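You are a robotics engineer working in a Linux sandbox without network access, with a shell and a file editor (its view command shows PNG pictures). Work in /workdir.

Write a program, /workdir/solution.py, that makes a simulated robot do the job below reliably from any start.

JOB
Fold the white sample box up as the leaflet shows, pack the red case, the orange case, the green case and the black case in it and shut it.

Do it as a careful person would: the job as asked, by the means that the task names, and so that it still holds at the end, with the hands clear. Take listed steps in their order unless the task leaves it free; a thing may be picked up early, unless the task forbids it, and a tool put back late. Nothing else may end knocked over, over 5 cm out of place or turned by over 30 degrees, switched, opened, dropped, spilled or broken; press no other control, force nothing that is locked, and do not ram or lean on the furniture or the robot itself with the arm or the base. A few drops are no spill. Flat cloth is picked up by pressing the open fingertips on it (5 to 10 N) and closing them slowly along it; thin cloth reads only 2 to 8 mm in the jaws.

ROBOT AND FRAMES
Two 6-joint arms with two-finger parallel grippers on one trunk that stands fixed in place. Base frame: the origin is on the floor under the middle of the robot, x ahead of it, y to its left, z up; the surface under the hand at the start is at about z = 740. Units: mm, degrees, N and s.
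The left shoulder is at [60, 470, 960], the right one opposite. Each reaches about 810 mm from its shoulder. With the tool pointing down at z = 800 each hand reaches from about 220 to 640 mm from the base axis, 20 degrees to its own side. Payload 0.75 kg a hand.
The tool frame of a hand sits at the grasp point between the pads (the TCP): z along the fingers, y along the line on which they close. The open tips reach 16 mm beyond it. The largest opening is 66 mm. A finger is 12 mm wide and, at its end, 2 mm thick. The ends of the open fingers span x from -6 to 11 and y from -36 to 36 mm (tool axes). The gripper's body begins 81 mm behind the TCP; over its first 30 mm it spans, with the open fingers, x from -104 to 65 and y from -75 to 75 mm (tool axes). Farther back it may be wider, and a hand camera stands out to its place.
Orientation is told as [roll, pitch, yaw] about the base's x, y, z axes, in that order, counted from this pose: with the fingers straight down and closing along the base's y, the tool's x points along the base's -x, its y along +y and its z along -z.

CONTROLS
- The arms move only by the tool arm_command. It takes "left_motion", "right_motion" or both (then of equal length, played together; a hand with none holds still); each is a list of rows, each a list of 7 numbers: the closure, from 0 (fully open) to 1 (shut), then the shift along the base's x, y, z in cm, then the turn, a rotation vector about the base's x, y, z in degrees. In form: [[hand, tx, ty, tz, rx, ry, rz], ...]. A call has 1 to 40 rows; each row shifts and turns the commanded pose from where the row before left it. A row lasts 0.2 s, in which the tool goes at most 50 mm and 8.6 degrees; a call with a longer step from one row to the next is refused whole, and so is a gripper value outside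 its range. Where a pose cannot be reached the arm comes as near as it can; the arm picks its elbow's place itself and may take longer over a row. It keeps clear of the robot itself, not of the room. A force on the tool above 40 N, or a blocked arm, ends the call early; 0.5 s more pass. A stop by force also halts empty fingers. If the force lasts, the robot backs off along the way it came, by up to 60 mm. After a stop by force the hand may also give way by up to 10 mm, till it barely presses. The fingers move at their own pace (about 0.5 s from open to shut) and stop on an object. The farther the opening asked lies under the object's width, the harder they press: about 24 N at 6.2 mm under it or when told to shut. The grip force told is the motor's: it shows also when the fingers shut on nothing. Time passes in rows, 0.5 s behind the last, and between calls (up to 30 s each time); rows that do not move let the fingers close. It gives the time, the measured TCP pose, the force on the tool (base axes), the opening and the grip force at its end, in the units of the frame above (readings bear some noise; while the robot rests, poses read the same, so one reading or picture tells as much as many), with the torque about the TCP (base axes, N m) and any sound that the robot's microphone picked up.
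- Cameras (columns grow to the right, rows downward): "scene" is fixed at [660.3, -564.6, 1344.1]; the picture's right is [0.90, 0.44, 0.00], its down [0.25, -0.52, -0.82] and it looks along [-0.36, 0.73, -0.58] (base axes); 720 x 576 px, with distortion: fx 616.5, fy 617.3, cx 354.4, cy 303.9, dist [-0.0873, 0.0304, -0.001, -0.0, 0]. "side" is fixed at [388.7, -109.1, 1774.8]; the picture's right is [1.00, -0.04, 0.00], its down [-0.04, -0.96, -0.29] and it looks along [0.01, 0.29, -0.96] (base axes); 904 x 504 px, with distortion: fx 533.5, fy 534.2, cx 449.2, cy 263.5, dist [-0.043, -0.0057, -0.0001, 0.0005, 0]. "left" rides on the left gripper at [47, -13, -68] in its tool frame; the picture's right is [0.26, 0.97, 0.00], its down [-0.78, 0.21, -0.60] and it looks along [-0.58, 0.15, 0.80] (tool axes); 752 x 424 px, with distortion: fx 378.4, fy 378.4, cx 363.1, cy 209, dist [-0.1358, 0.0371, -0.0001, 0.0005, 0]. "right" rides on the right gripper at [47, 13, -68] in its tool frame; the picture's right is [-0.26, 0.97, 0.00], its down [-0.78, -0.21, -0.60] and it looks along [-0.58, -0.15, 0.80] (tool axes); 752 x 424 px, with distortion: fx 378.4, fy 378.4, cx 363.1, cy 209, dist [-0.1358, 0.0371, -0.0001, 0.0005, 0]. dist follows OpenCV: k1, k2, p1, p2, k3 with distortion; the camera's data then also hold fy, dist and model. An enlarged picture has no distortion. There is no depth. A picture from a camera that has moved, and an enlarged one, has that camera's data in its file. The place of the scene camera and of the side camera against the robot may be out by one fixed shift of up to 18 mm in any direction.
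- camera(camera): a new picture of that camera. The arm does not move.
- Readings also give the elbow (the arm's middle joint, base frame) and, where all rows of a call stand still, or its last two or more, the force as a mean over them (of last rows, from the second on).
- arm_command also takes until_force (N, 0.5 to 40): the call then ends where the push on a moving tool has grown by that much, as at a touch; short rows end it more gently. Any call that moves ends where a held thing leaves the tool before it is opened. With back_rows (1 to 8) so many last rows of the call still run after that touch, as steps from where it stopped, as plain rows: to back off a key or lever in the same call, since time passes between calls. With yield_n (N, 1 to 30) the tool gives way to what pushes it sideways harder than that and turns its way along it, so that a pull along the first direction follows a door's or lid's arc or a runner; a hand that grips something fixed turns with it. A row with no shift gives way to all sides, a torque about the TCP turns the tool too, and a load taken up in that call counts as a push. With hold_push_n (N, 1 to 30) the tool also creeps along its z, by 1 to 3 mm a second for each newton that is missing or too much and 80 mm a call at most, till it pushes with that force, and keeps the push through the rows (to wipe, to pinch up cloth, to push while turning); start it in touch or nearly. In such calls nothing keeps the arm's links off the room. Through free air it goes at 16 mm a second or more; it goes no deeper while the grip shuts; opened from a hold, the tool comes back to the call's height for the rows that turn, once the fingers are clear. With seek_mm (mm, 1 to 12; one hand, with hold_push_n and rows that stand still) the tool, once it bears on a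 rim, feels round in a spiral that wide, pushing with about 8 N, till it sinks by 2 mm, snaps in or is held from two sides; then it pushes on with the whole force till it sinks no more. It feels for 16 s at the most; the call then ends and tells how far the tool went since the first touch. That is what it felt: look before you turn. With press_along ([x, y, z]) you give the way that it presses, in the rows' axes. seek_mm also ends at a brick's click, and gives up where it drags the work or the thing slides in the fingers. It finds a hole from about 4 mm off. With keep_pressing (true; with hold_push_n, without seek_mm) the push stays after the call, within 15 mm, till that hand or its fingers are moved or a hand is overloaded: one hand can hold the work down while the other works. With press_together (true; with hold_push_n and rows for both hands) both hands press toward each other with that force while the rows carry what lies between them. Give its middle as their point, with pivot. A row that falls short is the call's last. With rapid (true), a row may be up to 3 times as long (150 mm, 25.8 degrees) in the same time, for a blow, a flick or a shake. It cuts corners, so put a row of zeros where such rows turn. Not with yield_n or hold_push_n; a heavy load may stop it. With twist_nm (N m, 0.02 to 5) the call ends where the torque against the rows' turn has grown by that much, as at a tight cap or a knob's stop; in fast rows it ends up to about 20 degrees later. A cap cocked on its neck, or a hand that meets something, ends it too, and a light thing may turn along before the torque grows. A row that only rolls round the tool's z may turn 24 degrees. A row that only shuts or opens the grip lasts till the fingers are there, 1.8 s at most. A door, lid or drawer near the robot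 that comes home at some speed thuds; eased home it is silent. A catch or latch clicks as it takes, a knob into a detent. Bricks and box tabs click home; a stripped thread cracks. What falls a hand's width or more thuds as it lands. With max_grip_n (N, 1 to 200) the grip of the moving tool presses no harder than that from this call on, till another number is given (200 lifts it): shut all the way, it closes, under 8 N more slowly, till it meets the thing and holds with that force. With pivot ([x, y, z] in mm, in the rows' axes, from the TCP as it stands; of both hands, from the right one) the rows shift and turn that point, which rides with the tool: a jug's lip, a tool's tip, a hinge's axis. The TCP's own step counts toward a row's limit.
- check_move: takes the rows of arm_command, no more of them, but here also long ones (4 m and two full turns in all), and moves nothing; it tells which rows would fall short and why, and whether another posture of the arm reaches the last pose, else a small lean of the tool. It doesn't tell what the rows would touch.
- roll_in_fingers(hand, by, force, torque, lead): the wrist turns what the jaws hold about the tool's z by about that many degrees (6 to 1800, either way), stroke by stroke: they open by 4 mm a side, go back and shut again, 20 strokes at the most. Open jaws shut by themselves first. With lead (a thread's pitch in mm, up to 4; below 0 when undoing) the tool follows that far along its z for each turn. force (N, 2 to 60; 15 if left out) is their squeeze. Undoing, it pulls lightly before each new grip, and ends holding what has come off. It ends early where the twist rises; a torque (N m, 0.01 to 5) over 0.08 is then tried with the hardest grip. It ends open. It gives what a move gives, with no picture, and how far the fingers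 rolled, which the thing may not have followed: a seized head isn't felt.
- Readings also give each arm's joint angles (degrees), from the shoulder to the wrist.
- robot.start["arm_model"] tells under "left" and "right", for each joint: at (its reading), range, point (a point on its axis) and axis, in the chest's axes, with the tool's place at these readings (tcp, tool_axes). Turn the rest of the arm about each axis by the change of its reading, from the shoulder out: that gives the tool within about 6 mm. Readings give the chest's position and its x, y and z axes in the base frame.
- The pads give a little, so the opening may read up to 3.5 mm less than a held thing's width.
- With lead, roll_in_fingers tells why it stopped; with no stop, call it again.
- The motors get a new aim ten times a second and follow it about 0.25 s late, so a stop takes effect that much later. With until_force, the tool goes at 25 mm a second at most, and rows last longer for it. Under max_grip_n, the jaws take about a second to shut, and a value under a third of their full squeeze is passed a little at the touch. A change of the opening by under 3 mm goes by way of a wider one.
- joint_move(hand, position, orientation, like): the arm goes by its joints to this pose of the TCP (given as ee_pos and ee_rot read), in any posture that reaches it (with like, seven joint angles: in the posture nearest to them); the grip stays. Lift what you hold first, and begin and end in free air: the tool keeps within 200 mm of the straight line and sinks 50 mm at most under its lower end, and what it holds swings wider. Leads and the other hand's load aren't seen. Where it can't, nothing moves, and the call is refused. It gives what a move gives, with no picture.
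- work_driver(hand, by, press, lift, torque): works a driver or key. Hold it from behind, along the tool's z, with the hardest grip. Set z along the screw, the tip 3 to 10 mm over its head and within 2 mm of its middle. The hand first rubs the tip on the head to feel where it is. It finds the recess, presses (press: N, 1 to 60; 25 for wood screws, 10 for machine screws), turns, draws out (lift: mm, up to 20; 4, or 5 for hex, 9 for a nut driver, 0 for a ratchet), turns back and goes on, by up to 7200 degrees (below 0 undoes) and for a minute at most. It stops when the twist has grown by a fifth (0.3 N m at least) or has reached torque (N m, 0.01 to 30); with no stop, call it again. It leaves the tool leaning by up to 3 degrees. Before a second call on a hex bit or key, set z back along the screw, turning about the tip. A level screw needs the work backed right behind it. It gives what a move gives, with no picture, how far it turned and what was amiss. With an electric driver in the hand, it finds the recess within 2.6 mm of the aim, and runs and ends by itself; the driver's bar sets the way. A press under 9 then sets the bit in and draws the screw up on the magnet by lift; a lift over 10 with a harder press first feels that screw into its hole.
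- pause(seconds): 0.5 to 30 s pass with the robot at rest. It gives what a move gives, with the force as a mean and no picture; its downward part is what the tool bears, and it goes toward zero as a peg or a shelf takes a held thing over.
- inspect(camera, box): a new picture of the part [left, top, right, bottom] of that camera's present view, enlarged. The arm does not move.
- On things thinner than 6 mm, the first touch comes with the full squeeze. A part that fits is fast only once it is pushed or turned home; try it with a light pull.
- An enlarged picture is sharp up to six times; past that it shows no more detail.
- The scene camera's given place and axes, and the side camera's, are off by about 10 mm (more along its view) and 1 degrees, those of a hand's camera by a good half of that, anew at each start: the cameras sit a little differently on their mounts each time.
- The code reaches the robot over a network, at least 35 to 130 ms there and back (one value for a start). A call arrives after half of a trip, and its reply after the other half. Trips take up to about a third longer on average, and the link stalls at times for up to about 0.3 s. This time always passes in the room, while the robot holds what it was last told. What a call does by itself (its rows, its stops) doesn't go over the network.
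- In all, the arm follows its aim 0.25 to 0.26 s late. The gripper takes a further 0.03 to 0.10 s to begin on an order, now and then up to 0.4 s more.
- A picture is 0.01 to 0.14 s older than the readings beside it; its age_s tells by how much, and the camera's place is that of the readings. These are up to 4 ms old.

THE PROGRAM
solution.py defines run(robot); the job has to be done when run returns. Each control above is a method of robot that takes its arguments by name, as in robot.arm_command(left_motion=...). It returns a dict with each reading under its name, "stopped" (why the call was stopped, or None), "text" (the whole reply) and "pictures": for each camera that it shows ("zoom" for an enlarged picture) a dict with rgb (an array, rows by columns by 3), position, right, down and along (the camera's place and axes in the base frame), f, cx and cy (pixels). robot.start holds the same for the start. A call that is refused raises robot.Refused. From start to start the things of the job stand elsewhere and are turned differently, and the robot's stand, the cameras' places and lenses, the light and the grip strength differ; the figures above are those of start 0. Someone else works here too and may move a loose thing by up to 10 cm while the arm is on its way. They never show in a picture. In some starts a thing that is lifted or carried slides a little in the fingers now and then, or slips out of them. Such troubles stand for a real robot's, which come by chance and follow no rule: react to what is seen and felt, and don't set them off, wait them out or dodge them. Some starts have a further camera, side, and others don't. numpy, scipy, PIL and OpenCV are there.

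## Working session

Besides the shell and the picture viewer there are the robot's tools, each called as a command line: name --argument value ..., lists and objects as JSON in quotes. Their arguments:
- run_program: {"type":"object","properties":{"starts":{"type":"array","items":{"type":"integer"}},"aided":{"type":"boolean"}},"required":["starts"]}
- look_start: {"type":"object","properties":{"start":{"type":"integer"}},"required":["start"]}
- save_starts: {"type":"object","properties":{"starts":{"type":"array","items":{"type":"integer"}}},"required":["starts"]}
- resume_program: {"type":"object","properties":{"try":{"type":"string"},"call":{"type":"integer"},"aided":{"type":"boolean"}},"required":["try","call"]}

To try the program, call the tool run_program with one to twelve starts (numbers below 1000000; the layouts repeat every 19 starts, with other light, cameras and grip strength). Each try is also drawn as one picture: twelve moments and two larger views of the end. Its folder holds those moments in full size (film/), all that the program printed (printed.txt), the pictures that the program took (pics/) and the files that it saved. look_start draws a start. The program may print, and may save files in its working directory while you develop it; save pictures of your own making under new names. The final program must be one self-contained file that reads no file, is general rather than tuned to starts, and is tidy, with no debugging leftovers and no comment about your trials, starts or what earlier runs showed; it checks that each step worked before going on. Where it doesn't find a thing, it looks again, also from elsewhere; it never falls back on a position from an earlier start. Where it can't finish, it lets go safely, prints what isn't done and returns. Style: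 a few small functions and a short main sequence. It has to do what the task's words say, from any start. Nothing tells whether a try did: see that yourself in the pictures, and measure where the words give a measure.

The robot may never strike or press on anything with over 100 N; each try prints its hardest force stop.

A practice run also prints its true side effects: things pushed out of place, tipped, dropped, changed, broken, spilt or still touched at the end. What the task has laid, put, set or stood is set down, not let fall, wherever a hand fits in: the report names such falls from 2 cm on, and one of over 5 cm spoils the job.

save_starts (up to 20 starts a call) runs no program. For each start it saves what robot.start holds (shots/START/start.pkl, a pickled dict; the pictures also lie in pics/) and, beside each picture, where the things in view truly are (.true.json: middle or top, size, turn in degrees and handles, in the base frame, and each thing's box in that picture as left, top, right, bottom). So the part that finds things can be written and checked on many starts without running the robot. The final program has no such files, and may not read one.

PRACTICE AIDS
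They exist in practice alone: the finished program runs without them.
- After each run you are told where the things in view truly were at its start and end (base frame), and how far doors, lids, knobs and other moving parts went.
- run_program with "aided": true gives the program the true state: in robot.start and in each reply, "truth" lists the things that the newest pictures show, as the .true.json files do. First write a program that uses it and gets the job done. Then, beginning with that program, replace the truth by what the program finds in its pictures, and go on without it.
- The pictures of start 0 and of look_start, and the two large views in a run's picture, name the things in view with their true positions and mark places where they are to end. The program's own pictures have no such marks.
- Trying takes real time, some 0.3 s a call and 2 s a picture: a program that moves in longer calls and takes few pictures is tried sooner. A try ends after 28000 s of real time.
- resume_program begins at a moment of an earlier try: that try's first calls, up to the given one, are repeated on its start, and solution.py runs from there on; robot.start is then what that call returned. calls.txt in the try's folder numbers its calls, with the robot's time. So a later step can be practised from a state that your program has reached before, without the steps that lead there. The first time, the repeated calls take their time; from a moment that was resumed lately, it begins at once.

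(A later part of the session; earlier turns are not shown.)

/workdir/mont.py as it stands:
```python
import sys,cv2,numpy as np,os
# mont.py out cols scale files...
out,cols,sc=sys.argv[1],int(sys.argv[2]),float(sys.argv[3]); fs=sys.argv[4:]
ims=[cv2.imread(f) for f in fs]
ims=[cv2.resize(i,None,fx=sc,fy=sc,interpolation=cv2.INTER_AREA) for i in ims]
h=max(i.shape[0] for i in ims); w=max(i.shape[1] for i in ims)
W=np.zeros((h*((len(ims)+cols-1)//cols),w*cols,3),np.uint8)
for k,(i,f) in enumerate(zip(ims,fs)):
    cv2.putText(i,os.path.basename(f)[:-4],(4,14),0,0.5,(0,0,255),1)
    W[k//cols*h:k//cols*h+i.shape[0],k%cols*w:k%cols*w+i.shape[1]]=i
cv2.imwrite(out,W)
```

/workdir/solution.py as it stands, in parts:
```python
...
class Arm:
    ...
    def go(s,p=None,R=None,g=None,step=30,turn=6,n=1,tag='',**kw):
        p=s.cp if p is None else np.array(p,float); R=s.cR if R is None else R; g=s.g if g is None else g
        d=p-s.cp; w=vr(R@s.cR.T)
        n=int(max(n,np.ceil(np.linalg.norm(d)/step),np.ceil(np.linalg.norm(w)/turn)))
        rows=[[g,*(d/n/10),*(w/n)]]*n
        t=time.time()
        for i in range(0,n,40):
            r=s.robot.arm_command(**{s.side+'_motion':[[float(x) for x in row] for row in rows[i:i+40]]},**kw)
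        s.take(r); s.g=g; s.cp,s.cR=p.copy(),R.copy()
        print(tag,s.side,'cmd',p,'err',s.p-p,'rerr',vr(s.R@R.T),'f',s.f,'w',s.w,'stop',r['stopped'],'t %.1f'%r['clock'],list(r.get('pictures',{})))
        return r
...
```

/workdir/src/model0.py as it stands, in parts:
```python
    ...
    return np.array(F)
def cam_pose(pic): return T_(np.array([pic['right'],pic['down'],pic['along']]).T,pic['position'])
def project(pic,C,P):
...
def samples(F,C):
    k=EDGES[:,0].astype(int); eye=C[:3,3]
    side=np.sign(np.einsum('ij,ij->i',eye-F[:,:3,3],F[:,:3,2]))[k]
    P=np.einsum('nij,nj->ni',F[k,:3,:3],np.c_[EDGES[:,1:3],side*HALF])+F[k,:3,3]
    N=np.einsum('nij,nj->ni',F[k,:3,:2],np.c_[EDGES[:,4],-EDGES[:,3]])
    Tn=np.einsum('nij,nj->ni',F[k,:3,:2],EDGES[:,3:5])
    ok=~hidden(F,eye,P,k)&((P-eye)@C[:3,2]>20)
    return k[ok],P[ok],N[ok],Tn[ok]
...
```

```bash
cd /workdir; cat > src/a_geo.py <<'E'
import cv2
import numpy as np

X, Y, Z = np.eye(3)
DOWN = np.diag([-1., 1., -1.])


# ---------------------------------------------------------------- geometry
def turn(vector):
    """Rotation matrix of a rotation vector in degrees."""
    return cv2.Rodrigues(np.radians(np.asarray(vector, float)))[0]


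def turn_of(rotation):
    """Rotation vector in degrees of a rotation matrix."""
    return np.degrees(cv2.Rodrigues(np.ascontiguousarray(rotation))[0].ravel())


def frame(rotation=np.eye(3), origin=(0, 0, 0)):
    out = np.eye(4)
    out[:3, :3], out[:3, 3] = rotation, origin
    return out


def apply(pose, points):
    return np.asarray(points, float) @ pose[:3, :3].T + pose[:3, 3]


def about(point, vector):
    """Rigid turn by a rotation vector about a point."""
    rotation = turn(vector)
    return frame(rotation, point - rotation @ point)


def shifted(pose, shift):
    return frame(pose[:3, :3], pose[:3, 3] + shift)


def gap(a, b):
    """Shift and turn that lead from pose a to pose b."""
    return np.r_[b[:3, 3] - a[:3, 3], turn_of(b[:3, :3] @ a[:3, :3].T)]


def advance(pose, step):
    return frame(turn(step[3:]) @ pose[:3, :3], pose[:3, 3] + step[:3])


def unit(v):
    return v / (np.linalg.norm(v, axis=-1, keepdims=True) + 1e-12)


def wrap(angle):
    return (angle + 180) % 360 - 180


def sin(angle):
    return np.sin(np.radians(angle))


def cos(angle):
    return np.cos(np.radians(angle))


def heading(v):
    return np.degrees(np.arctan2(v[1], v[0]))


def hand_pose(point, along, across):
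    """Hand at a point, its fingers pointing along one direction and closing along another."""
    z = unit(np.asarray(along, float))
    y = unit(across - z * (z @ across))
    return frame(np.array([np.cross(y, z), y, z]).T, point)


E
cat > src/b_arm.py <<'E'
# ---------------------------------------------------------------- arms
UPPER, FORE, HAND, KINK = 305.94, 300., 200., 11.31
OPEN = 66.
TIP = frame(origin=(2.7, 0, 16.5))          # middle of the fingertips' edges in the tool frame
LOW = np.array([-170, -95, 22, -168, 8, -168])
HIGH = np.array([170, 66, 170, 168, 121, 168])
ARM_SIGMA = np.r_[.7, 1, 1, 2.5, 2.5, 2.5, .1, .2, 3, 3, 3, 7, 7, 12, .6, .6, .6]


def links(shoulder, q):
    """Joint points, joint axes and tool pose of an arm at joint angles q."""
    waist = turn(Z * q[0])
    fore = waist @ turn(Y * (q[1] + q[2]))
    rolled = fore @ turn(Z * q[3])
    tool = rolled @ turn(Y * q[4]) @ turn(Z * q[5])
    elbow = shoulder + UPPER * waist @ [sin(q[1] + KINK), 0, cos(q[1] + KINK)]
    wrist = elbow + FORE * fore[:, 2]
    points = np.array([shoulder, shoulder, elbow, wrist, wrist, wrist])
    axes = np.array([Z, waist[:, 1], waist[:, 1], fore[:, 2], rolled[:, 1], tool[:, 2]])
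    return points, axes, frame(tool, wrist + HAND * tool[:, 2])


def solve_joints(shoulder, tool):
    """Joint angles for a tool pose; beyond its reach the arm comes out straight."""
    w = tool[:3, 3] - HAND * tool[:3, 2] - shoulder
    d = np.clip(np.linalg.norm(w), 50, UPPER + FORE - .01)
    slope = heading([w[2], np.hypot(w[0], w[1])])
    upper = slope - np.degrees(np.arccos((UPPER ** 2 + d * d - FORE ** 2) / (2 * UPPER * d)))
    fore = slope + np.degrees(np.arccos((FORE ** 2 + d * d - UPPER ** 2) / (2 * FORE * d)))
    m = (turn(Z * heading(w)) @ turn(Y * fore)).T @ tool[:3, :3]
    return np.array([heading(w), upper - KINK, fore - upper + KINK, heading(m[:, 2]),
                     np.degrees(np.arccos(np.clip(m[2, 2], -1, 1))), heading([-m[2, 0], m[2, 1]])])


def weight_torques(q):
    """Rough torque of the arm's own weight about each joint."""
    points, axes, tool = links(np.zeros(3), q)
    masses = np.array([points[2], points[3], apply(tool, [-15, 0, -110])])
    carried = np.array([[0, 0, 0], [.9, .5, .8], [0, .5, .8], [0, 0, .8], [0, 0, .8], [0, 0, .8]])
    lever = carried @ masses - carried.sum(1)[:, None] * points
    return np.einsum('ij,ij->i', axes, np.cross(lever, -Z)) / 100


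class Failed(Exception):
    """A step of the job did not work."""


class Arm:
    """One arm: its calibrated fingertip pose, and moves that allow for sag and friction."""

    def __init__(self, robot, side, errors):
        self.robot, self.side, self.errors = robot, side, errors
        self.sign = 1 if side == 'left' else -1
        self.shoulder = np.array([60., 470. * self.sign, 960.])
        self.servo = np.array([[0, 0, .25, 0], [0, .2, .4, .1], [0, .15, .3, .08],
                               [0, .9, .35, 0], [0, .25, .35, 0], [0, .8, .35, 0]])
        self.servo_cov = np.array([np.diag([.3, g, .15, h]) ** 2 for g, h in
                                   [(0, 0), (.07, .03), (.1, .04), (.4, .1), (.3, .1), (.8, .1)]])
        self.read(robot.start)
        self.mount = np.linalg.inv(self.reading) @ camera_pose(robot.start['pictures'][side])
        self.way, self.grip = np.zeros(6), OPEN
        self.resync()

    def read(self, reply):
        roll, pitch, yaw = reply[self.side + '_ee_rot']
        rotation = turn(Z * yaw) @ turn(Y * pitch) @ turn(X * roll) @ DOWN
        self.reading = frame(rotation, reply[self.side + '_ee_pos'])
        self.q = solve_joints(self.shoulder, self.reading)
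        self.width = reply[self.side + '_gripper_width']
        self.force = np.array(reply[self.side + '_contact_force'])

    def resync(self):
        """Take the arm's aim to be the one that would hold it where it is."""
        self.way, self.goal = np.zeros(6), self.q
        self.aim = links(self.shoulder, self.q - self.lag(self.q, self.way))[2]

    def true_tool(self, q, errors=None):
        e = self.errors if errors is None else errors
        bent = q + e[:6] + np.r_[0, e[6:8], 0, 0, 0] * weight_torques(q)
        return shifted(links(self.shoulder, bent)[2], e[8:11])

    def true_mount(self, errors=None):
        e = self.errors if errors is None else errors
        return self.mount @ frame(turn(e[14:17]), e[11:14])

    @property
    def tip(self):
        return self.true_tool(self.q) @ TIP

    def joints_for(self, tip):
        e = self.errors
        q = solve_joints(self.shoulder, shifted(tip @ np.linalg.inv(TIP), -e[8:11])) - e[:6]
        return q - np.r_[0, e[6:8], 0, 0, 0] * weight_torques(q)

    def slack(self, tip):
        """How far in degrees the joints stay from their limits at this fingertip pose."""
        q = self.joints_for(tip)
        return min((q - LOW).min(), (HIGH - q).min())

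    def lag_terms(self, q, way):
        load = weight_torques(q)
        return np.c_[np.ones(6), load, -way, -way * abs(load)]

    def lag(self, q, way):
        """How far each joint stays off its aim after moving the given way."""
        return (self.lag_terms(q, way) * self.servo).sum(1)

    def learn(self, moved):
        seen = wrap(self.q - solve_joints(self.shoulder, self.aim)) - self.lag(self.q, self.way)
        for j, h in enumerate(self.lag_terms(self.q, self.way)):
            if moved[j] and abs(seen[j]) < 2.5:
                cov = self.servo_cov[j] + np.diag([.08, 0, .03, 0]) ** 2
                gain = cov @ h / (h @ cov @ h + .15 ** 2)
                self.servo[j] += gain * seen[j]
                self.servo_cov[j] = cov - np.outer(gain, h @ cov)

    def rows_for(self, path, grips):
        """Command rows that carry the joints along a path."""
        rows, last = [], self.goal.copy()
        for q, grip in zip(path, grips):
            moving = abs(q - last) > .12
            self.way = np.where(moving, np.sign(q - last), self.way)
            last = np.where(moving, q, last)
            rows += self.rows_to(q - self.lag(q, self.way), grip)
        self.goal = path[-1]
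        return rows

    def rows_to(self, joints, grip):
        aim = links(self.shoulder, joints)[2]
        step, self.aim, self.grip = gap(self.aim, aim), aim, grip
        count = int(max(np.linalg.norm(step[:3]) / 49, np.linalg.norm(step[3:]) / 8.4)) + 1
        row = np.r_[np.clip(1 - grip / OPEN, 0, 1), step[:3] / 10 / count, step[3:] / count]
        return [row.tolist()] * count

    def send(self, rows, **options):
        for first in range(0, len(rows), 40):
            reply = self.robot.arm_command(**{self.side + '_motion': rows[first:first + 40]}, **options)
            self.read(reply)
            if reply['stopped']:
                self.resync()
                raise Failed(f"the {self.side} arm was stopped: {reply['stopped']}")
        return reply

    def follow(self, tips, grip=None, speed=100., free=True, **options):
        """Lead the fingertips through poses along straight lines, at about this many mm a second."""
        widths = np.broadcast_to(self.grip if grip is None else grip, len(tips))
        path, grips = [], []
        pose, width = self.true_tool(self.goal) @ TIP, self.grip if np.ndim(grip) else widths[0]
        for tip, end_width in zip(tips, widths):
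            step = gap(pose, tip)
            count = int(np.ceil(max(np.linalg.norm(step[:3]), 4 * np.linalg.norm(step[3:]), .1) / (speed * .2)))
            for share in np.arange(1, count + 1) / count:
                path.append(self.joints_for(advance(pose, step * share)))
                grips.append(width + (end_width - width) * share)
            pose, width = tip, end_width
        return self.run(path, grips, free, **options)

    def run(self, path, grips, free, **options):
        if (np.array(path) < LOW - 4).any() or (np.array(path) > HIGH + 4).any():
            raise Failed(f'the {self.side} arm cannot reach that far')
        before = self.q
        reply = self.send(self.rows_for(path, grips), **options)
        if free:
            recent = path[-1] - ([before] + path)[max(len(path) - 4, 0)]
            self.learn((recent * self.way > .4) & ((self.q - before) * self.way > .3))
        return reply

    def swing(self, tip, grip=None):
        """Go to a pose through free air, all joints turning evenly."""
        start, end = self.goal, self.joints_for(tip)
        travel = gap(links(self.shoulder, start)[2], links(self.shoulder, end)[2])
        count = int(max(np.linalg.norm(travel[:3]) / 32, abs(end - start).max() / 9, np.linalg.norm(travel[3:]) / 6.5)) + 1
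        path = [start + (end - start) * k / count for k in range(1, count + 1)]
        self.run(path, [self.grip if grip is None else grip] * count, True)

    def settle(self, tip, within=1.2, tries=4):
        """Correct what friction left over until the fingertips are at the pose."""
        goal = self.joints_for(tip)
        for _ in range(tries):
            left = gap(self.tip, tip)
            if np.linalg.norm(left[:3]) < within and np.linalg.norm(left[3:]) < 1.5:
                break
            short, aim = goal - self.q, solve_joints(self.shoulder, self.aim)
            moving = abs(short) > [.06, .07, .07, .2, .15, .4]
            way = np.where(moving, np.sign(short), self.way)
            reverse = self.lag(goal, self.way) - self.lag(goal, way)
            self.way, before = way, self.q
            self.send(self.rows_to(aim + short * moving + .8 * reverse, self.grip))
            self.learn((self.q - before) * way > .3)
        self.goal = goal if abs(goal - self.q).max() < .5 else self.q

    def go(self, tip, grip=None, speed=120., within=1.2):
        self.follow([tip], grip, speed)
        self.settle(tip, within)


E
cat > src/c_box.py <<'E'
# ---------------------------------------------------------------- the box: panels of the flat blank, in mm
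# The box frame sits in the middle of the bottom: x across, y toward the lid, z up.
HALF = 1.5                                  # half the card's thickness
TABLE = 740.


def mirror(points):
    return [(-x, y) for x, y in points][::-1]


def both(points):
    return points + mirror(points)


SIDE = [(86.5, -66), (129.3, -66), (129.3, 66), (86.5, 66)]
FRONT_EAR = [(90, -65.7), (90, -120.9), (117.3, -120.9), (127.1, -101.5), (127.1, -65.7)]
BACK_EAR = [(127.1, 65.7), (127.1, 97), (117.3, 116.6), (90, 116.6), (90, 65.7)]
WING = [(81.8, 119.3), (88.5, 120.6), (95.5, 125.3), (102, 132), (110, 144.5), (116.4, 157.2), (116.4, 220.3),
        (81.8, 233.8)]
PANELS = {  # name: parent, point on the crease, axis of the crease, outline
    'bottom': (None, (0, 0), (0, 0), both([(86.5, -69), (86.5, 69)])),
    'side+': ('bottom', (86.5, 0), (0, -1), SIDE),
    'side-': ('bottom', (-86.5, 0), (0, 1), mirror(SIDE)),
    'front ear+': ('side+', (108, -65.7), (-1, 0), FRONT_EAR),
    'front ear-': ('side-', (-108, -65.7), (-1, 0), mirror(FRONT_EAR)),
    'back ear+': ('side+', (108, 65.7), (1, 0), BACK_EAR),
    'back ear-': ('side-', (-108, 65.7), (1, 0), mirror(BACK_EAR)),
    'front': ('bottom', (0, -69), (-1, 0), both([(87.7, -112.5), (87.7, -69)])),
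    'rim': ('front', (0, -112.1), (-1, 0), both([(83, -118.8), (83.3, -112.1)])),
    'inner': ('rim', (0, -118.8), (-1, 0), both([(80.4, -159.2), (83, -118.8)])),
    'back': ('bottom', (0, 69), (1, 0), both([(86, 69), (86, 112.3)])),
    'lid': ('back', (0, 112.1), (1, 0), both([(82, 112.1), (82, 240)])),
    'wing+': ('lid', (81.8, 176), (0, -1), WING),
    'wing-': ('lid', (-81.8, 176), (0, 1), mirror(WING)),
    'flap': ('lid', (0, 239.8), (1, 0), both([(77, 239.8), (64.7, 275.3)])),
}
NAMES = list(PANELS)
CUT_EDGES = {
    'side+': SIDE, 'front ear+': FRONT_EAR, 'back ear+': BACK_EAR, 'wing+': WING,
    'front': [(87.7, -112.5), (87.7, -74)],
    'inner': [(0, -159.2), (30, -159.2), (32, -162.3), (63, -162.3), (65, -159.2), (80.4, -159.2), (83, -119)],
    'back': [(86, 69), (86, 112.3)],
    'flap': [(77, 240.5), (64.7, 275.3), (0, 275.3)],
    'bottom': [(29, -64.7), (29, -59.4), (66, -59.4), (66, -64.7), (29, -64.7)],
}


def points_along(line, spacing):
    """Evenly spaced points on a polyline, each with the line's direction."""
    out = []
    for a, b in zip(np.array(line[:-1], float), np.array(line[1:], float)):
        count = int(round((np.linalg.norm(b - a) - 1.5) / spacing))
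        out += [np.r_[a + (b - a) * (k + .5) / count, unit(b - a)] for k in range(count)]
    return out


def ancestry(name):
    return [] if name == 'bottom' else ancestry(PANELS[name][0]) + [name]


EDGES = np.array([np.r_[NAMES.index(panel), point] for name, line in CUT_EDGES.items()
                  for panel, cut in ((name, line), (name.replace('+', '-'), mirror(line)))
                  for point in points_along(cut, 3.)])
CARRIED_BY = np.array([[crease in ancestry(name) for crease in NAMES[1:]] for name in NAMES])


def crease(name):
    """Point on a panel's crease and the crease's axis, in the flat blank."""
    return np.r_[PANELS[name][1], 0.], np.r_[PANELS[name][2], 0.]


def panel_frames(pose, angles):
    frames = [pose]
    for name, angle in zip(NAMES[1:], angles):
        point, axis = crease(name)
        frames.append(frames[NAMES.index(PANELS[name][0])] @ about(point, axis * angle))
    return np.array(frames)


def hidden(frames, eye, points, owners):
    """Which points some other panel hides from the eye."""
    out = np.zeros(len(points), bool)
    for k, name in enumerate(NAMES):
        back = np.linalg.inv(frames[k])
        e, p, outline = apply(back, eye), apply(back, points), np.array(PANELS[name][3])
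        face = np.sign(e[2]) * HALF
        share = (e[2] - face) / (e[2] - p[:, 2] + 1e-9)
        offset = (e[:2] + share[:, None] * (p[:, :2] - e[:2]))[:, None] - outline
        side = unit(np.roll(outline, -1, 0) - outline)
        inside = (offset[..., 1] * side[:, 0] - offset[..., 0] * side[:, 1]).min(1) > -1
        out |= inside & (share > 0) & ((p[:, 2] - face) * np.sign(e[2]) < -.7) & (owners != k)
    return out


def box_edges(frames, camera):
    """Visible points on the cut edges: panel, place, direction along the edge, direction off the card."""
    k, eye = EDGES[:, 0].astype(int), camera[:3, 3]
    face = HALF * np.sign(np.einsum('ij,ij->i', eye - frames[:, :3, 3], frames[:, :3, 2]))[k]
    points = np.einsum('nij,nj->ni', frames[k, :3, :3], np.c_[EDGES[:, 1:3], face]) + frames[k, :3, 3]
    along = np.einsum('nij,nj->ni', frames[k, :3, :2], EDGES[:, 3:5])
    outward = np.cross(along, frames[k, :3, 2])
    seen = ~hidden(frames, eye, points, k) & ((points - eye) @ camera[:3, 2] > 20)
    return k[seen], points[seen], along[seen], outward[seen]


def finger_edges(width):
    """Points on the fingers' outlines in the tool frame: place, direction along, direction into the finger."""
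    near, far = np.array([7.7, .6, 16.5]), np.array([-2.3, 0, 16.5])
    lines = [([far, near - .6 * Y], 1., -Z + .3 * Y), ([near, near + [7.6, 18.8, -40]], 2., -X - Y),
             ([far, far + [-14.8, 4, -40]], 2., X + Y)]
    out = np.array([np.r_[p, inward] for line, spacing, inward in lines for p in points_along(line, spacing)])
    out[:, 1] += width / 2
    out = np.r_[out, out * np.tile([1, -1, 1], 3)]
    return out[:, :3], out[:, 3:6], out[:, 6:]


E
cat > src/d_see.py <<'E'
# ---------------------------------------------------------------- seeing
def camera_pose(picture):
    return frame(np.array([picture['right'], picture['down'], picture['along']]).T, picture['position'])


def project(picture, camera, points):
    p = (np.asarray(points) - camera[:3, 3]) @ camera[:3, :3]
    depth = np.maximum(p[..., 2], 1e-3)
    x, y = p[..., 0] / depth, p[..., 1] / depth
    k1, k2, p1, p2, k3 = picture.get('dist', np.zeros(5))
    r = np.minimum(x * x + y * y, 3)
    scale = 1 + r * (k1 + r * (k2 + r * k3))
    u = x * scale + 2 * p1 * x * y + p2 * (r + 2 * x * x)
    v = y * scale + 2 * p2 * x * y + p1 * (r + 2 * y * y)
    return np.stack([picture['f'] * u + picture['cx'], picture.get('fy', picture['f']) * v + picture['cy']], -1)


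def sample(image, pixels):
    pixels = np.clip(pixels, -9, 9999).astype('f4')
    return cv2.remap(image, pixels[..., 0], pixels[..., 1], cv2.INTER_LINEAR, borderMode=cv2.BORDER_REPLICATE)


def disc(size):
    return cv2.getStructuringElement(cv2.MORPH_ELLIPSE, (size, size))


class View:
    """A picture prepared for finding the card's edges."""

    def __init__(self, picture):
        self.picture = picture
        rgb = picture['rgb'].astype('f4')
        blue = cv2.GaussianBlur(rgb[..., 2], (0, 0), .8)
        top = np.percentile(blue, 97)
        self.white = blue / top
        self.bright = cv2.GaussianBlur(rgb.max(2), (0, 0), .8) / top
        dark = cv2.morphologyEx((self.bright < .36).astype('u1'), cv2.MORPH_OPEN, disc(13))
        self.robot = cv2.dilate(dark, disc(9))

    def normals(self, camera, points, along, outward):
        """Pixels of edge points, the edges' normals there, and pixels moved along them per mm in x, y, z."""
        pixels = project(self.picture, camera, points)
        slopes = np.stack([project(self.picture, camera, points + e * .1) - pixels for e in np.eye(3)], 2) * 10
        tangent = unit(np.einsum('nij,nj->ni', slopes, along))
        normal = np.c_[tangent[:, 1], -tangent[:, 0]]
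        normal *= np.sign(np.einsum('ni,nij,nj->n', normal, slopes, outward))[:, None]
        return pixels, normal, np.einsum('ni,nij->nj', normal, slopes)

    def inside(self, pixels):
        return ((pixels > 3) & (pixels < np.array(self.white.shape[::-1]) - 4)).all(-1)

    def steps(self, pixels, normal, reach, fingers=False):
        """Distance along each normal to the likeliest step from light to dark, and whether there is one."""
        span = np.arange(-np.ceil(reach.max()) - 2, np.ceil(reach.max()) + 2.1, .5)
        line = pixels[:, None] + normal[:, None] * span[:, None]
        value = sample(np.minimum(self.bright, .6) if fingers else self.white, line)
        drop, span, rows = value[:, :-4] - value[:, 4:], span[2:-2], np.arange(len(pixels))
        drop = drop * (self.inside(line) & (fingers | (sample(self.robot, line) == 0)))[:, 2:-2]
        nearness = np.where(abs(span) <= reach[:, None], 1 - .5 * (span / reach[:, None]) ** 2, 0)
        best = np.clip(np.argmax((np.minimum(drop, .22) + .05 * drop) * nearness, 1), 2, len(span) - 3)
        for _ in range(3):
            uphill = np.sign(drop[rows, best + 1] - drop[rows, best - 1]).astype(int)
            best = np.clip(best + uphill * (drop[rows, best + uphill] > drop[rows, best]), 2, len(span) - 3)
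        a, b, c = (drop[rows, best + k] for k in (-1, 0, 1))
        offset = span[best] + .25 * np.clip((a - c) / (a - 2 * b + c - 1e-9), -2, 2)
        return offset, (b > .07) & (a > 0) & (c > 0) & (abs(offset) < reach + 1)


class World:
    """Joint estimate of the box's pose, its crease angles and the errors of arms and cameras."""
    POSE, ANGLES = slice(0, 6), slice(6, 20)
    ERRORS = {'left': slice(20, 37), 'right': slice(37, 54), 'scene': slice(54, 60), 'side': slice(60, 66)}

    def __init__(self, robot):
        self.robot = robot
        self.state = np.zeros(66)
        fixed = [12, 12, 20, 1, 1, 1]
        self.cov = np.diag(np.r_[np.zeros(20), ARM_SIGMA, ARM_SIGMA, fixed, fixed] ** 2)
        self.arms = {side: Arm(robot, side, self.state[self.ERRORS[side]]) for side in ('left', 'right')}

    def box(self, state=None):
        s = self.state if state is None else state
        return frame(turn([s[3], s[4], 0]) @ turn(Z * s[5]), s[:3])

    def frames(self, state=None):
        s = self.state if state is None else state
        return panel_frames(self.box(s), s[self.ANGLES])

    def angle(self, name):
        return self.state[5 + NAMES.index(name)]

    def expect(self, name, angle, sigma):
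        k = 5 + NAMES.index(name)
        self.state[k], self.cov[k], self.cov[:, k] = angle, 0, 0
        self.cov[k, k] = sigma ** 2

    def loosen(self, shift, spin):
        """Allow for the box having slid on the table."""
        self.cov[[0, 1, 5], [0, 1, 5]] += np.array([shift, shift, spin]) ** 2

    def place(self, x, y, yaw, shift, spin):
        self.state[self.POSE] = x, y, TABLE + HALF, 0, 0, yaw
        self.cov[self.POSE], self.cov[:, self.POSE] = 0, 0
        self.loosen(shift, spin)

    def camera(self, name, picture, state=None):
        errors = (self.state if state is None else state)[self.ERRORS[name]]
        if name not in self.arms:
            return camera_pose(picture) @ frame(turn(errors[3:]), errors[:3])
        arm = self.arms[name]
        q = solve_joints(arm.shoulder, camera_pose(picture) @ np.linalg.inv(arm.mount))
        return arm.true_tool(q, errors) @ arm.true_mount(errors)

    def pose_slopes(self, pose_of, state, part):
        """A pose, and how it shifts and turns with each number of one part of the state."""
        pose, slopes = pose_of(state), np.zeros((6, len(state)))
        for k in range(len(state))[part]:
            slopes[:, k] = gap(pose, pose_of(state + .05 * (np.arange(len(state)) == k))) / .05
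        return pose, slopes

    @staticmethod
    def rigid_rows(slope, points, centre):
        return np.c_[slope, np.radians(np.cross(points - centre, slope))]

    def card_rows(self, name, view, state):
        """Pixels and normals of the visible card edges, and how they move with the state."""
        camera, slopes = self.pose_slopes(lambda s: self.camera(name, view.picture, s), state, self.ERRORS[name])
        frames = self.frames(state)
        owners, points, along, outward = box_edges(frames, camera)
        pixels, normal, slope = view.normals(camera, points, along, outward)
        rows = -self.rigid_rows(slope, points, camera[:3, 3]) @ slopes
        rows[:, self.POSE] = self.rigid_rows(slope, points, state[:3])
        for k, panel in enumerate(NAMES[1:]):
            point, axis = crease(panel)
            moment = self.rigid_rows(slope, points, apply(frames[k + 1], point))[:, 3:]
            rows[:, 6 + k] = moment @ frames[k + 1][:3, :3] @ axis * CARRIED_BY[owners, k]
        keep = view.inside(pixels) & (sample(view.robot, pixels[None])[0] == 0) if len(pixels) else []
        return pixels[keep], normal[keep], rows[keep], owners[keep]

    def finger_rows(self, name, view, state):
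        arm, part = self.arms[name], self.ERRORS[name]
        mount, slopes = self.pose_slopes(lambda s: arm.true_mount(s[part]), state, part)
        points, along, inward = finger_edges(arm.width)
        pixels, normal, slope = view.normals(mount, points, along, inward)
        rows, keep = -self.rigid_rows(slope, points, mount[:3, 3]) @ slopes, view.inside(pixels)
        return pixels[keep], normal[keep], rows[keep], np.zeros(keep.sum(), int)

    def fit(self, name, view, state, fingers=False, widest=45.):
        """Pull the estimate onto the edges in a picture; gives state, covariance, and hits per edge point."""
        cov = self.cov
        for limit in [r for r in (45, 45, 30, 30, 20, 20, 14, 10, 10, 7, 5, 4, 3, 3) if r <= widest]:
            pixels, normal, rows, owners = (self.finger_rows if fingers else self.card_rows)(name, view, state)
            if len(pixels) < 12:
                return self.state, self.cov, np.zeros(0, bool), np.zeros(0, int)
            spread = np.sqrt(np.einsum('ij,ij->i', rows @ self.cov, rows))
            reach = np.minimum(3 + 2.5 * spread, limit)
            offset, found = view.steps(pixels, normal, reach, fingers)
            target, miss = offset + rows @ (state - self.state), offset * .5
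            for _ in range(4):
                weight = found / (1 + (miss / (reach / 4)) ** 2) / (1 + reach / 3) ** 2
                cov = np.linalg.solve(np.eye(len(state)) + self.cov @ (rows.T * weight) @ rows, self.cov)
                change = cov @ rows.T @ (weight * target)
                miss = target - rows @ change
            state = self.state + change
        return state, (cov + cov.T) / 2, found & (abs(miss) < 1.3), owners

    def look(self, name, fingers=False):
        """Take a picture and update the estimate; gives the share of the edges that lie where they should."""
        reply = self.robot.camera(camera=name)
        view = View(reply['pictures'][name])
        if name in self.arms:
            k = np.arange(66)[self.ERRORS[name]][:11]
            self.cov[k, k] += np.r_[.03, .03, .03, .08, .08, .08, 0, 0, .3, .3, .3] ** 2
        for part in (True, False)[not fingers:]:
            state, cov, hits, owners = self.fit(name, view, self.state.copy(), part)
            share = hits.sum() / max(len(hits), 30)
            if share > .45:
                self.state[:], self.cov = state, cov
            DEBUG(self, name, view, state, share, len(hits), part)
        return share


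E
cat > src/dev.py <<'E'
# ---- development harness
import pickle, sys, time, os, traceback
np.set_printoptions(precision=1, suppress=True, linewidth=220)
TRUE={'right side':'side+','left side':'side-','right front ear':'front ear+','left front ear':'front ear-','right back ear':'back ear+','left back ear':'back ear-','front wall':'front','wall top':'rim','inner wall':'inner','back wall':'back','lid':'lid','right lid wing':'wing+','left lid wing':'wing-','lid flap':'flap'}
SHORT=dict(zip(NAMES,'B s+ s- fe+ fe- be+ be- F rim in bk lid w+ w- flap'.split()))
class Rob:
    def __init__(s,r): s.r=r; s.n=0; s.start=r.start; s.Refused=r.Refused; s.last=r.start; s.truth=r.start.get('truth'); s.clock=0; s.trace=[]
    def __getattr__(s,k):
        def f(**kw):
            s.n+=1; r=getattr(s.r,k)(**kw); s.last=r; s.clock=r.get('clock',s.clock)
            if r.get('pictures'): s.truth=r.get('truth')
            if k=='arm_command':
                extra=r['text'].split('chest axes')[-1].split('\n',1)[1:] 
                if extra and extra[0].strip(): log('   !!',extra[0].strip()[:300])
            return r
        return f
RB=None; LOG=None
def log(*a):
    if LOG: print('[%d %.0fs]'%(RB.n,RB.clock),*a,file=LOG,flush=True)
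    else: print(*a)
def truth_angles():
    return {TRUE[t['name'][17:]]:t['now'] for t in RB.truth or [] if t['name'][17:] in TRUE}
def truth_box():
    for t in RB.truth or []:
        if t['name']=='white sample box': return t
def tstr():
    b=truth_box(); a=truth_angles()
    return ('T(%d %d %d y%d t%d) '%(*b['centre'],b['yaw'],b['tilt']) if b else '')+' '.join('%s=%.0f'%(SHORT[k],a[k]) for k in NAMES if k in a and abs(a[k])>.7)
def overlay(w,name,view,state):
    im=view.picture['rgb'][...,::-1].copy(); C=w.camera(name,view.picture,state)
    P=[(project(view.picture,C,box_edges(w.frames(state),C)[1]),(0,0,255))]
    if name in w.arms: P.append((project(view.picture,w.arms[name].true_mount(state[w.ERRORS[name]]),finger_edges(w.arms[name].width)[0]),(0,255,0)))
    for U,c in P:
        for u in U:
            if abs(u).max()<3000: cv2.circle(im,(int(u[0]*8),int(u[1]*8)),8,c,-1,cv2.LINE_AA,3)
    return im
def DEBUG(w,name,view,state,share,n,fingers):
    if RB is None: return
    if fingers: log('fingers',name,'%.2f/%d'%(share,n),state[w.ERRORS[name]][11:]); return
    log('look',name,'%.2f/%d'%(share,n),state[[0,1,5]],' '.join('%s=%.0f'%(SHORT[k],a) for k,a in zip(NAMES[1:],state[6:20]) if abs(a)>.7),'|',tstr())
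    os.makedirs('dbg',exist_ok=True); cv2.imwrite('dbg/%03d_%s.jpg'%(RB.n,name),overlay(w,name,view,state))
def dump(w):
    return dict(n=RB.n,state=w.state.copy(),cov=w.cov.copy(),arms={k:{a:b for a,b in v.__dict__.items() if a not in('robot','errors')} for k,v in w.arms.items()},extra={a:b for a,b in w.__dict__.items() if a not in ('robot','state','cov','arms')})
def ckpt(w,name):
    pickle.dump(dump(w),open('ck_%s.pkl'%name,'wb')); log('CKPT',name)
def load(robot,d):
    w=World.__new__(World); w.robot=robot; w.state=d['state'].copy(); w.cov=d['cov'].copy(); w.arms={}; w.__dict__.update(d['extra'])
    for k,v in d['arms'].items():
        a=Arm.__new__(Arm); a.__dict__.update(v); a.robot=robot; a.errors=w.state[w.ERRORS[k]]; w.arms[k]=a
    return w
def begin(robot,path=None):
    global RB,LOG
    RB=Rob(robot); LOG=open('log.txt','w')
    if path is None: return World(RB)
    d=pickle.load(open('/workdir/runs/'+path,'rb')); RB.n=d['n']; return load(RB,d)
def where(w,a,tag=''):
    B=np.linalg.inv(w.box()); log(tag,a.side,'tip',apply(B,a.tip[:3,3]),'dir',(B@a.tip)[:3,2]*100,'goalerr',B[:3,:3]@gap(a.true_tool(a.goal)@TIP,a.tip)[:3],'f',a.force,'w',a.width)
def snap(w,cam='scene',centre=(0,20,20),r=170,tag=''):
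    pic=SNAP[cam]; C=camera_pose(pic); p=apply(w.box(),centre); u=project(pic,C,p); s=r*pic['f']/np.linalg.norm(p-C[:3,3]); H,W=pic['rgb'].shape[:2]
    b=[int(max(u[0]-s,0)),int(max(u[1]-s*.75,0)),int(min(u[0]+s,W)),int(min(u[1]+s*.75,H))]
    z=RB.inspect(camera=cam,box=b)['pictures']['zoom']; os.makedirs('dbg',exist_ok=True); cv2.imwrite('dbg/%03d_z%s.jpg'%(RB.n,tag),z['rgb'][...,::-1]); log('snap',tag,tstr())
def use_start(n):
    global SNAP
    SNAP=pickle.load(open('/workdir/shots/%d/start.pkl'%n,'rb'))['pictures']
def run(robot):
    try: main(robot)
    except Exception: log(traceback.format_exc()[-1200:])
E
cat > build.sh <<'E'
cat src/[a-k]_*.py src/dev.py ${1:-exp.py} > solution.py; python3 -c "import ast;ast.parse(open('solution.py').read())"
E
cat > exp.py <<'E'
def viewpose(arm,target,dist,along,across):
    T=hand_pose(np.zeros(3),along,np.array(across,float)); C=T@np.linalg.inv(TIP)@arm.true_mount()
    return shifted(T,target-C[:3,3]-dist*unit(C[:3,2]-.25*C[:3,1]))
def calib(w,a):
    s=a.sign; c=apply(w.box(),[0,10*s,0])
    for k,(dist,al,ac,g) in enumerate([(260,(-.25,-.3*s,-1),(0,1,0),66),(220,(0,-.7*s,-1),(1*s,1,0),30),(230,(.1,-.6*s,-1),(-.7*s,1,0),66),(200,(-.1,-.15*s,-1),(.5*s,1,0),45),(200,(.25,-.7*s,-1),(0,1,0),66)]):
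        T=viewpose(a,c,dist,al,ac); log(T[:3,3],a.joints_for(T))
        if a.slack(T)<0: continue
        a.swing(T,g); where(w,a); a.settle(T); where(w,a); w.look(a.side,fingers=True)
    log(a.errors); log(a.servo*10)
def main(robot):
    w=begin(robot); use_start(13); L,R=w.arms['left'],w.arms['right']; b=truth_box()
    log(RB.check_move(left_motion=[[0,0,0,0,0,0,0]])['text'])
    w.place(*b['centre'][:2],b['yaw'],3,1)
    calib(w,L)
    L.swing(hand_pose([330,300,930],[0,-.3,-1],Y))
    calib(w,R)
    ckpt(w,'cal')
E
sh build.sh
```

```text
(no output)
```

run_program --starts '[13]' --aided true

```text
start 13: the program ran to its end; ended at 52 s after 43 calls; force stops 0; side effects: none; picture: runs/005_start13/film.png
truly, at the start (base frame, mm): white sample box middle [433.0, 68.0, 741.0], turned -3.0 degrees; case middle [297.0, -229.0, 748.0], turned 19.0 degrees; white sample box inside top [433.0, 69.0, 743.0], turned -3.0 degrees; case middle [434.0, -370.0, 748.0], turned 130.0 degrees; case middle [514.0, -237.0, 748.0], turned 159.0 degrees; case middle [422.0, -259.0, 748.0], turned -27.0 degrees; white sample box left side middle [325.0, 73.0, 741.0], turned to 0.0 degrees (shut 90.0, open 0.0); white sample box left front ear middle [321.0, -20.0, 741.0], turned to -0.0 degrees (shut 90.0, open 0.0); white sample box left back ear middle [330.0, 163.0, 741.0], turned to 0.0 degrees (shut 90.0, open 0.0); white sample box front wall middle [429.0, -23.0, 741.0], turned to -0.0 degrees (shut 90.0, open 0.0); white sample box wall top middle [428.0, -48.0, 741.0], turned to -0.0 degrees (shut 90.0, open 0.0); white sample box inner wall middle [426.0, -72.0, 741.0], turned to 0.0 degrees (shut 90.0, open 0.0); white sample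 box back wall middle [438.0, 158.0, 741.0], turned to -0.0 degrees (shut 90.0, open 0.0); white sample box left lid wing middle [344.0, 251.0, 741.0], turned to 0.0 degrees (shut 90.0, open 0.0); white sample box lid middle [442.0, 244.0, 741.0], turned to -0.0 degrees (shut 90.0, open 0.0); white sample box right side middle [541.0, 63.0, 741.0], turned to 0.0 degrees (shut 90.0, open 0.0)
truly, at the end (base frame, mm): white sample box middle [433.0, 68.0, 741.0], turned -3.0 degrees; case middle [297.0, -229.0, 748.0], turned 19.0 degrees; white sample box inside top [433.0, 69.0, 743.0], turned -3.0 degrees; case middle [434.0, -370.0, 748.0], turned 130.0 degrees; case middle [514.0, -237.0, 748.0], turned 159.0 degrees; case middle [422.0, -259.0, 748.0], turned -27.0 degrees; white sample box front wall middle [429.0, -23.0, 741.0], turned to -0.0 degrees (shut 90.0, open 0.0); white sample box left front ear middle [321.0, -20.0, 741.0], turned to -0.0 degrees (shut 90.0, open 0.0); white sample box wall top middle [428.0, -48.0, 741.0], turned to -0.0 degrees (shut 90.0, open 0.0); white sample box inner wall middle [426.0, -72.0, 741.0], turned to 0.0 degrees (shut 90.0, open 0.0); white sample box left side middle [325.0, 73.0, 741.0], turned to 0.0 degrees (shut 90.0, open 0.0); white sample box right front ear middle [537.0, -30.0, 741.0], turned to -0.0 degrees (shut 90.0, open 0.0); white sample box back wall middle [438.0, 158.0, 741.0], turned to -0.0 degrees (shut 90.0, open 0.0); white sample box left back ear middle [330.0, 163.0, 741.0], turned to 0.0 degrees (shut 90.0, open 0.0); white sample box right side middle [541.0, 63.0, 741.0], turned to 0.0 degrees (shut 90.0, open 0.0); white sample box left lid wing middle [344.0, 251.0, 741.0], turned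 to 0.0 degrees (shut 90.0, open 0.0)
truly, parts that move: white sample box left side turns from 90 (shut) to 0 (open) degrees: 0 at the start, 0 to 0 on the way, 0 at the end; white sample box left front ear turns from 90 (shut) to 0 (open) degrees: -0 at the start, -0 to -0 on the way, -0 at the end; white sample box left back ear turns from 90 (shut) to 0 (open) degrees: 0 at the start, 0 to 0 on the way, 0 at the end; white sample box front wall turns from 90 (shut) to 0 (open) degrees: -0 at the start, -0 to -0 on the way, -0 at the end; white sample box wall top turns from 90 (shut) to 0 (open) degrees: -0 at the start, -0 to -0 on the way, -0 at the end; white sample box inner wall turns from 90 (shut) to 0 (open) degrees: 0 at the start, 0 to 0 on the way, 0 at the end; white sample box back wall turns from 90 (shut) to 0 (open) degrees: -0 at the start, -0 to -0 on the way, -0 at the end; white sample box left lid wing turns from 90 (shut) to 0 (open) degrees: 0 at the start, 0 to 0 on the way, 0 at the end
```

```bash
cd /workdir; cat > last.sh <<'E'
d=$(ls -dt runs/*/ | head -1); echo $d $(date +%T); cat $d/log.txt | cut -c1-${1:-220}
E
sh last.sh
```

```text
runs/005_start13/ 16:59:37
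[1 0s] every row is in reach
[1 0s] [416.3 109.3 911.3] [-36.3  33.3  69.3 -21.7  79.6 -33.9]
[2 2s]  left tip [-18.   40.  164.8] dir [-22.3 -28.  -93.4] goalerr [ 0.8 -0.4 -5. ] f [ 2.3 -1.3  5.8] w 66.0
[6 6s]  left tip [-17.5  40.2 171.8] dir [-21.2 -29.6 -93.2] goalerr [ 1.3 -0.2  2. ] f [ 2.9 -2.1  5.8] w 66.0
[7 6s] fingers left 1.00/102 [  2.6  -0.2 -21.7   0.4   0.4  -0.8]
[7 6s] look left 0.91/380 [434.3  66.2  -3.4]  | T(433 68 741 y-3 t0) 
[7 6s] [408.2 153.4 822.1] [-29.5  25.8 107.2 -48.6  42.3  58.6]
[8 9s]  left tip [-32.4  85.8  78.3] dir [  4.8 -56.2 -82.5] goalerr [-1.2  0.3 -2.3] f [11.5 -7.1 -7. ] w 30.0
[12 12s]  left tip [-33.   86.7  77.3] dir [  3.  -56.7 -82.3] goalerr [-1.8  1.2 -3.3] f [12.1 -5.4 -5. ] w 30.0
[13 12s] fingers left 1.00/102 [  2.8  -0.1 -21.6   0.5   0.2  -0.8]
[13 12s] look left 0.93/312 [434.3  66.3  -3.6]  | T(433 68 741 y-3 t0) 
[13 12s] [404.8 114.  855.9] [-37.1  22.5 103.2 -35.1  38.6 -49.5]
[14 17s]  left tip [-32.1  44.7 115.8] dir [ 11.1 -51.1 -85.2] goalerr [ 0.2 -1.1  1.4] f [ 0.   1.4 -8.3] w 66.2
[15 18s]  left tip [-32.7  46.3 114.9] dir [ 11.3 -50.9 -85.3] goalerr [0. 0. 0.] f [13.1 -8.9 -4. ] w 66.2
[16 18s] fingers left 0.99/102 [  2.7  -0.1 -21.8   0.4   0.3  -0.8]
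[16 18s] look left 0.88/332 [434.9  65.5  -3.3]  | T(433 68 741 y-3 t0) 
[16 18s] [420.5  93.4 832.7] [-42.3  40.5  70.   -8.7  70.6 -12.4]
[17 21s]  left tip [-17.9  28.2  92.5] dir [ -9.5 -14.2 -98.5] goalerr [-1.9  1.2  1.3] f [-13.3  13.6   0. ] w 45.4
[21 24s]  left tip [-17.   27.4  93.4] dir [ -8.8 -14.9 -98.5] goalerr [0. 0. 0.] f [ 4.4 -3.9 -6.6] w 45.4
[22 24s] fingers left 0.98/102 [  2.6  -0.1 -21.9   0.5   0.3  -0.8]
[22 24s] look left 0.91/183 [434.8  65.5  -3.1]  | T(433 68 741 y-3 t0) 
[22 24s] [394.2 122.2 813.7] [-38.   23.7 114.5 -60.9  23.3  22.1]
[23 28s]  left tip [-39.1  55.7  70.4] dir [ 23.5 -54.2 -80.7] goalerr [ 4.5  1.4 -1.8] f [10.7 -7.4 -7.8] w 66.0
[27 31s]  left tip [-42.3  54.9  73.3] dir [ 23.6 -55.  -80.1] goalerr [0. 0. 0.] f [-5.7  5.1  3.7] w 66.0
[28 31s] fingers left 1.00/102 [  2.6  -0.1 -21.8   0.5   0.3  -0.8]
[28 31s] look left 0.85/242 [434.8  65.6  -3.2]  | T(433 68 741 y-3 t0) 
[28 31s] [  0.2  -0.4   0.4  -2.1  -2.2   0.6  -0.    0.   -2.    2.3  -1.    2.6  -0.1 -21.8   0.5   0.3  -0.8]
[28 31s] [[ -2.8   0.    1.9   0. ]
 [  4.7   2.5   4.7   0.9]
 [ -2.7  -0.5   2.8   0.6]
 [ 13.9  10.5   4.5  -0.1]
 [ -2.1   9.4   2.3  -0. ]
 [-12.4  17.5   5.4   0.2]]
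[29 34s] [421.1  24.3 903.4] [46.3 64.8 12.  21.5 99.9 52.7]
[29 34s] [403.7 -31.9 826.3] [ 42.4  34.6  89.5  42.5  38.8 -38.1]
[30 37s]  right tip [ -27.7 -101.    81.9] dir [ -3.8  56.8 -82.2] goalerr [-2.1 -2.  -2.8] f [3.4 0.6 4.7] w 29.9
[34 40s]  right tip [-24.7 -99.6  84.8] dir [ -3.1  57.3 -81.9] goalerr [ 0.8 -0.5  0. ] f [12.2 11.1 -3.8] w 29.9
[35 40s] fingers right 0.88/102 [ 5.1  4.3  3.1  0.2  0.3 -0.6]
[35 40s] look right 0.92/325 [435.4  66.5  -3.1]  | T(433 68 741 y-3 t0) 
[35 40s] [389.3  19.2 866. ] [50.3 34.7 79.9 25.4 40.  77. ]
[36 45s]  right tip [-43.1 -47.3 124.4] dir [  4.8  52.8 -84.8] goalerr [ 0.2  2.5 -0.1] f [-11.8 -13.8   0.2] w 66.2
[40 48s]  right tip [-42.  -49.6 126.3] dir [  6.2  51.8 -85.3] goalerr [1.3 0.1 1.8] f [-5.7 -6.5  1. ] w 66.2
[41 48s] fingers right 0.43/102 [ 5.2  4.5  2.4  0.2  0.2 -0.6]
[41 48s] look right 0.90/341 [434.8  65.9  -3.2]  | T(433 68 741 y-3 t0) 
[41 48s] [411.5  26.9 841.5] [51.1 68.6 14.1 10.8 94.3 29.1]
[41 48s] [379.4   1.  814.7] [51.3 33.9 95.1 37.8 19.5 18.8]
[42 51s]  right tip [-52.6 -67.9  73.4] dir [ 16.3  56.7 -80.7] goalerr [-0.9  0.1  0.2] f [12.1 13.5 -6.7] w 66.2
[42 51s]  right tip [-52.6 -67.9  73.4] dir [ 16.3  56.7 -80.7] goalerr [0. 0. 0.] f [12.1 13.5 -6.7] w 66.2
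[43 51s] fingers right 0.43/102 [ 4.9  4.9  1.6  0.3  0.5 -0.6]
[43 51s] look right 0.90/269 [435.5  66.1  -3.1]  | T(433 68 741 y-3 t0) 
[43 51s] [-0.1  0.3  1.1 -1.  -0.3 -3.8 -0.1 -0.1 -0.5  0.2  3.8  4.9  4.8  2.2  0.3  0.5 -0.6]
[43 51s] [[ 0.1  0.   2.5  0. ]
 [ 0.3  2.1  4.2  1. ]
 [-2.7  1.4  2.7  0.7]
 [ 9.2 19.2  6.2 -0.7]
 [ 4.4  5.4  2.1  0.2]
 [-8.4  7.3  5.9  0.1]]
[43 51s] CKPT cal
```

```bash
cd /workdir; d=runs/005_start13/dbg; python3 mont.py v/m.png 2 1 $d/035_right.jpg $d/041_right.jpg
cat > exp.py <<'E'
def main(robot):
    w=begin(robot,'005_start13/ck_cal.pkl'); use_start(13); L,R=w.arms['left'],w.arms['right']
    np.set_printoptions(precision=2)
    a=R; a.swing(hand_pose([400,-60,850],[0,.5,-1],Y))
    def step(d,n=1,tag=''):
        q=a.q; aim=solve_joints(a.shoulder,a.aim); rows=[]
        for k in range(n): rows+=a.rows_to(aim+np.array(d)*(k+1)/n,66)
        r=a.send(rows); log(tag,np.array(d),'dq',a.q-q,'e',a.q-solve_joints(a.shoulder,a.aim),'J',np.array(r['right_joint angles'])[[0,1,3,4,5,6]]-a.q)
    for k in range(6): step(np.zeros(6))
    for s in (1,-1):
        for k in range(12): step(s*np.array([.12,.4,.2,.2,.2,.2]))
    step(np.zeros(6),10); step(np.zeros(6),10)
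    for k in range(2):
        q=a.q; a.read(RB.pause(seconds=5)); log('pause',a.q-q)
E
sh build.sh
```

```text
(no output)
```

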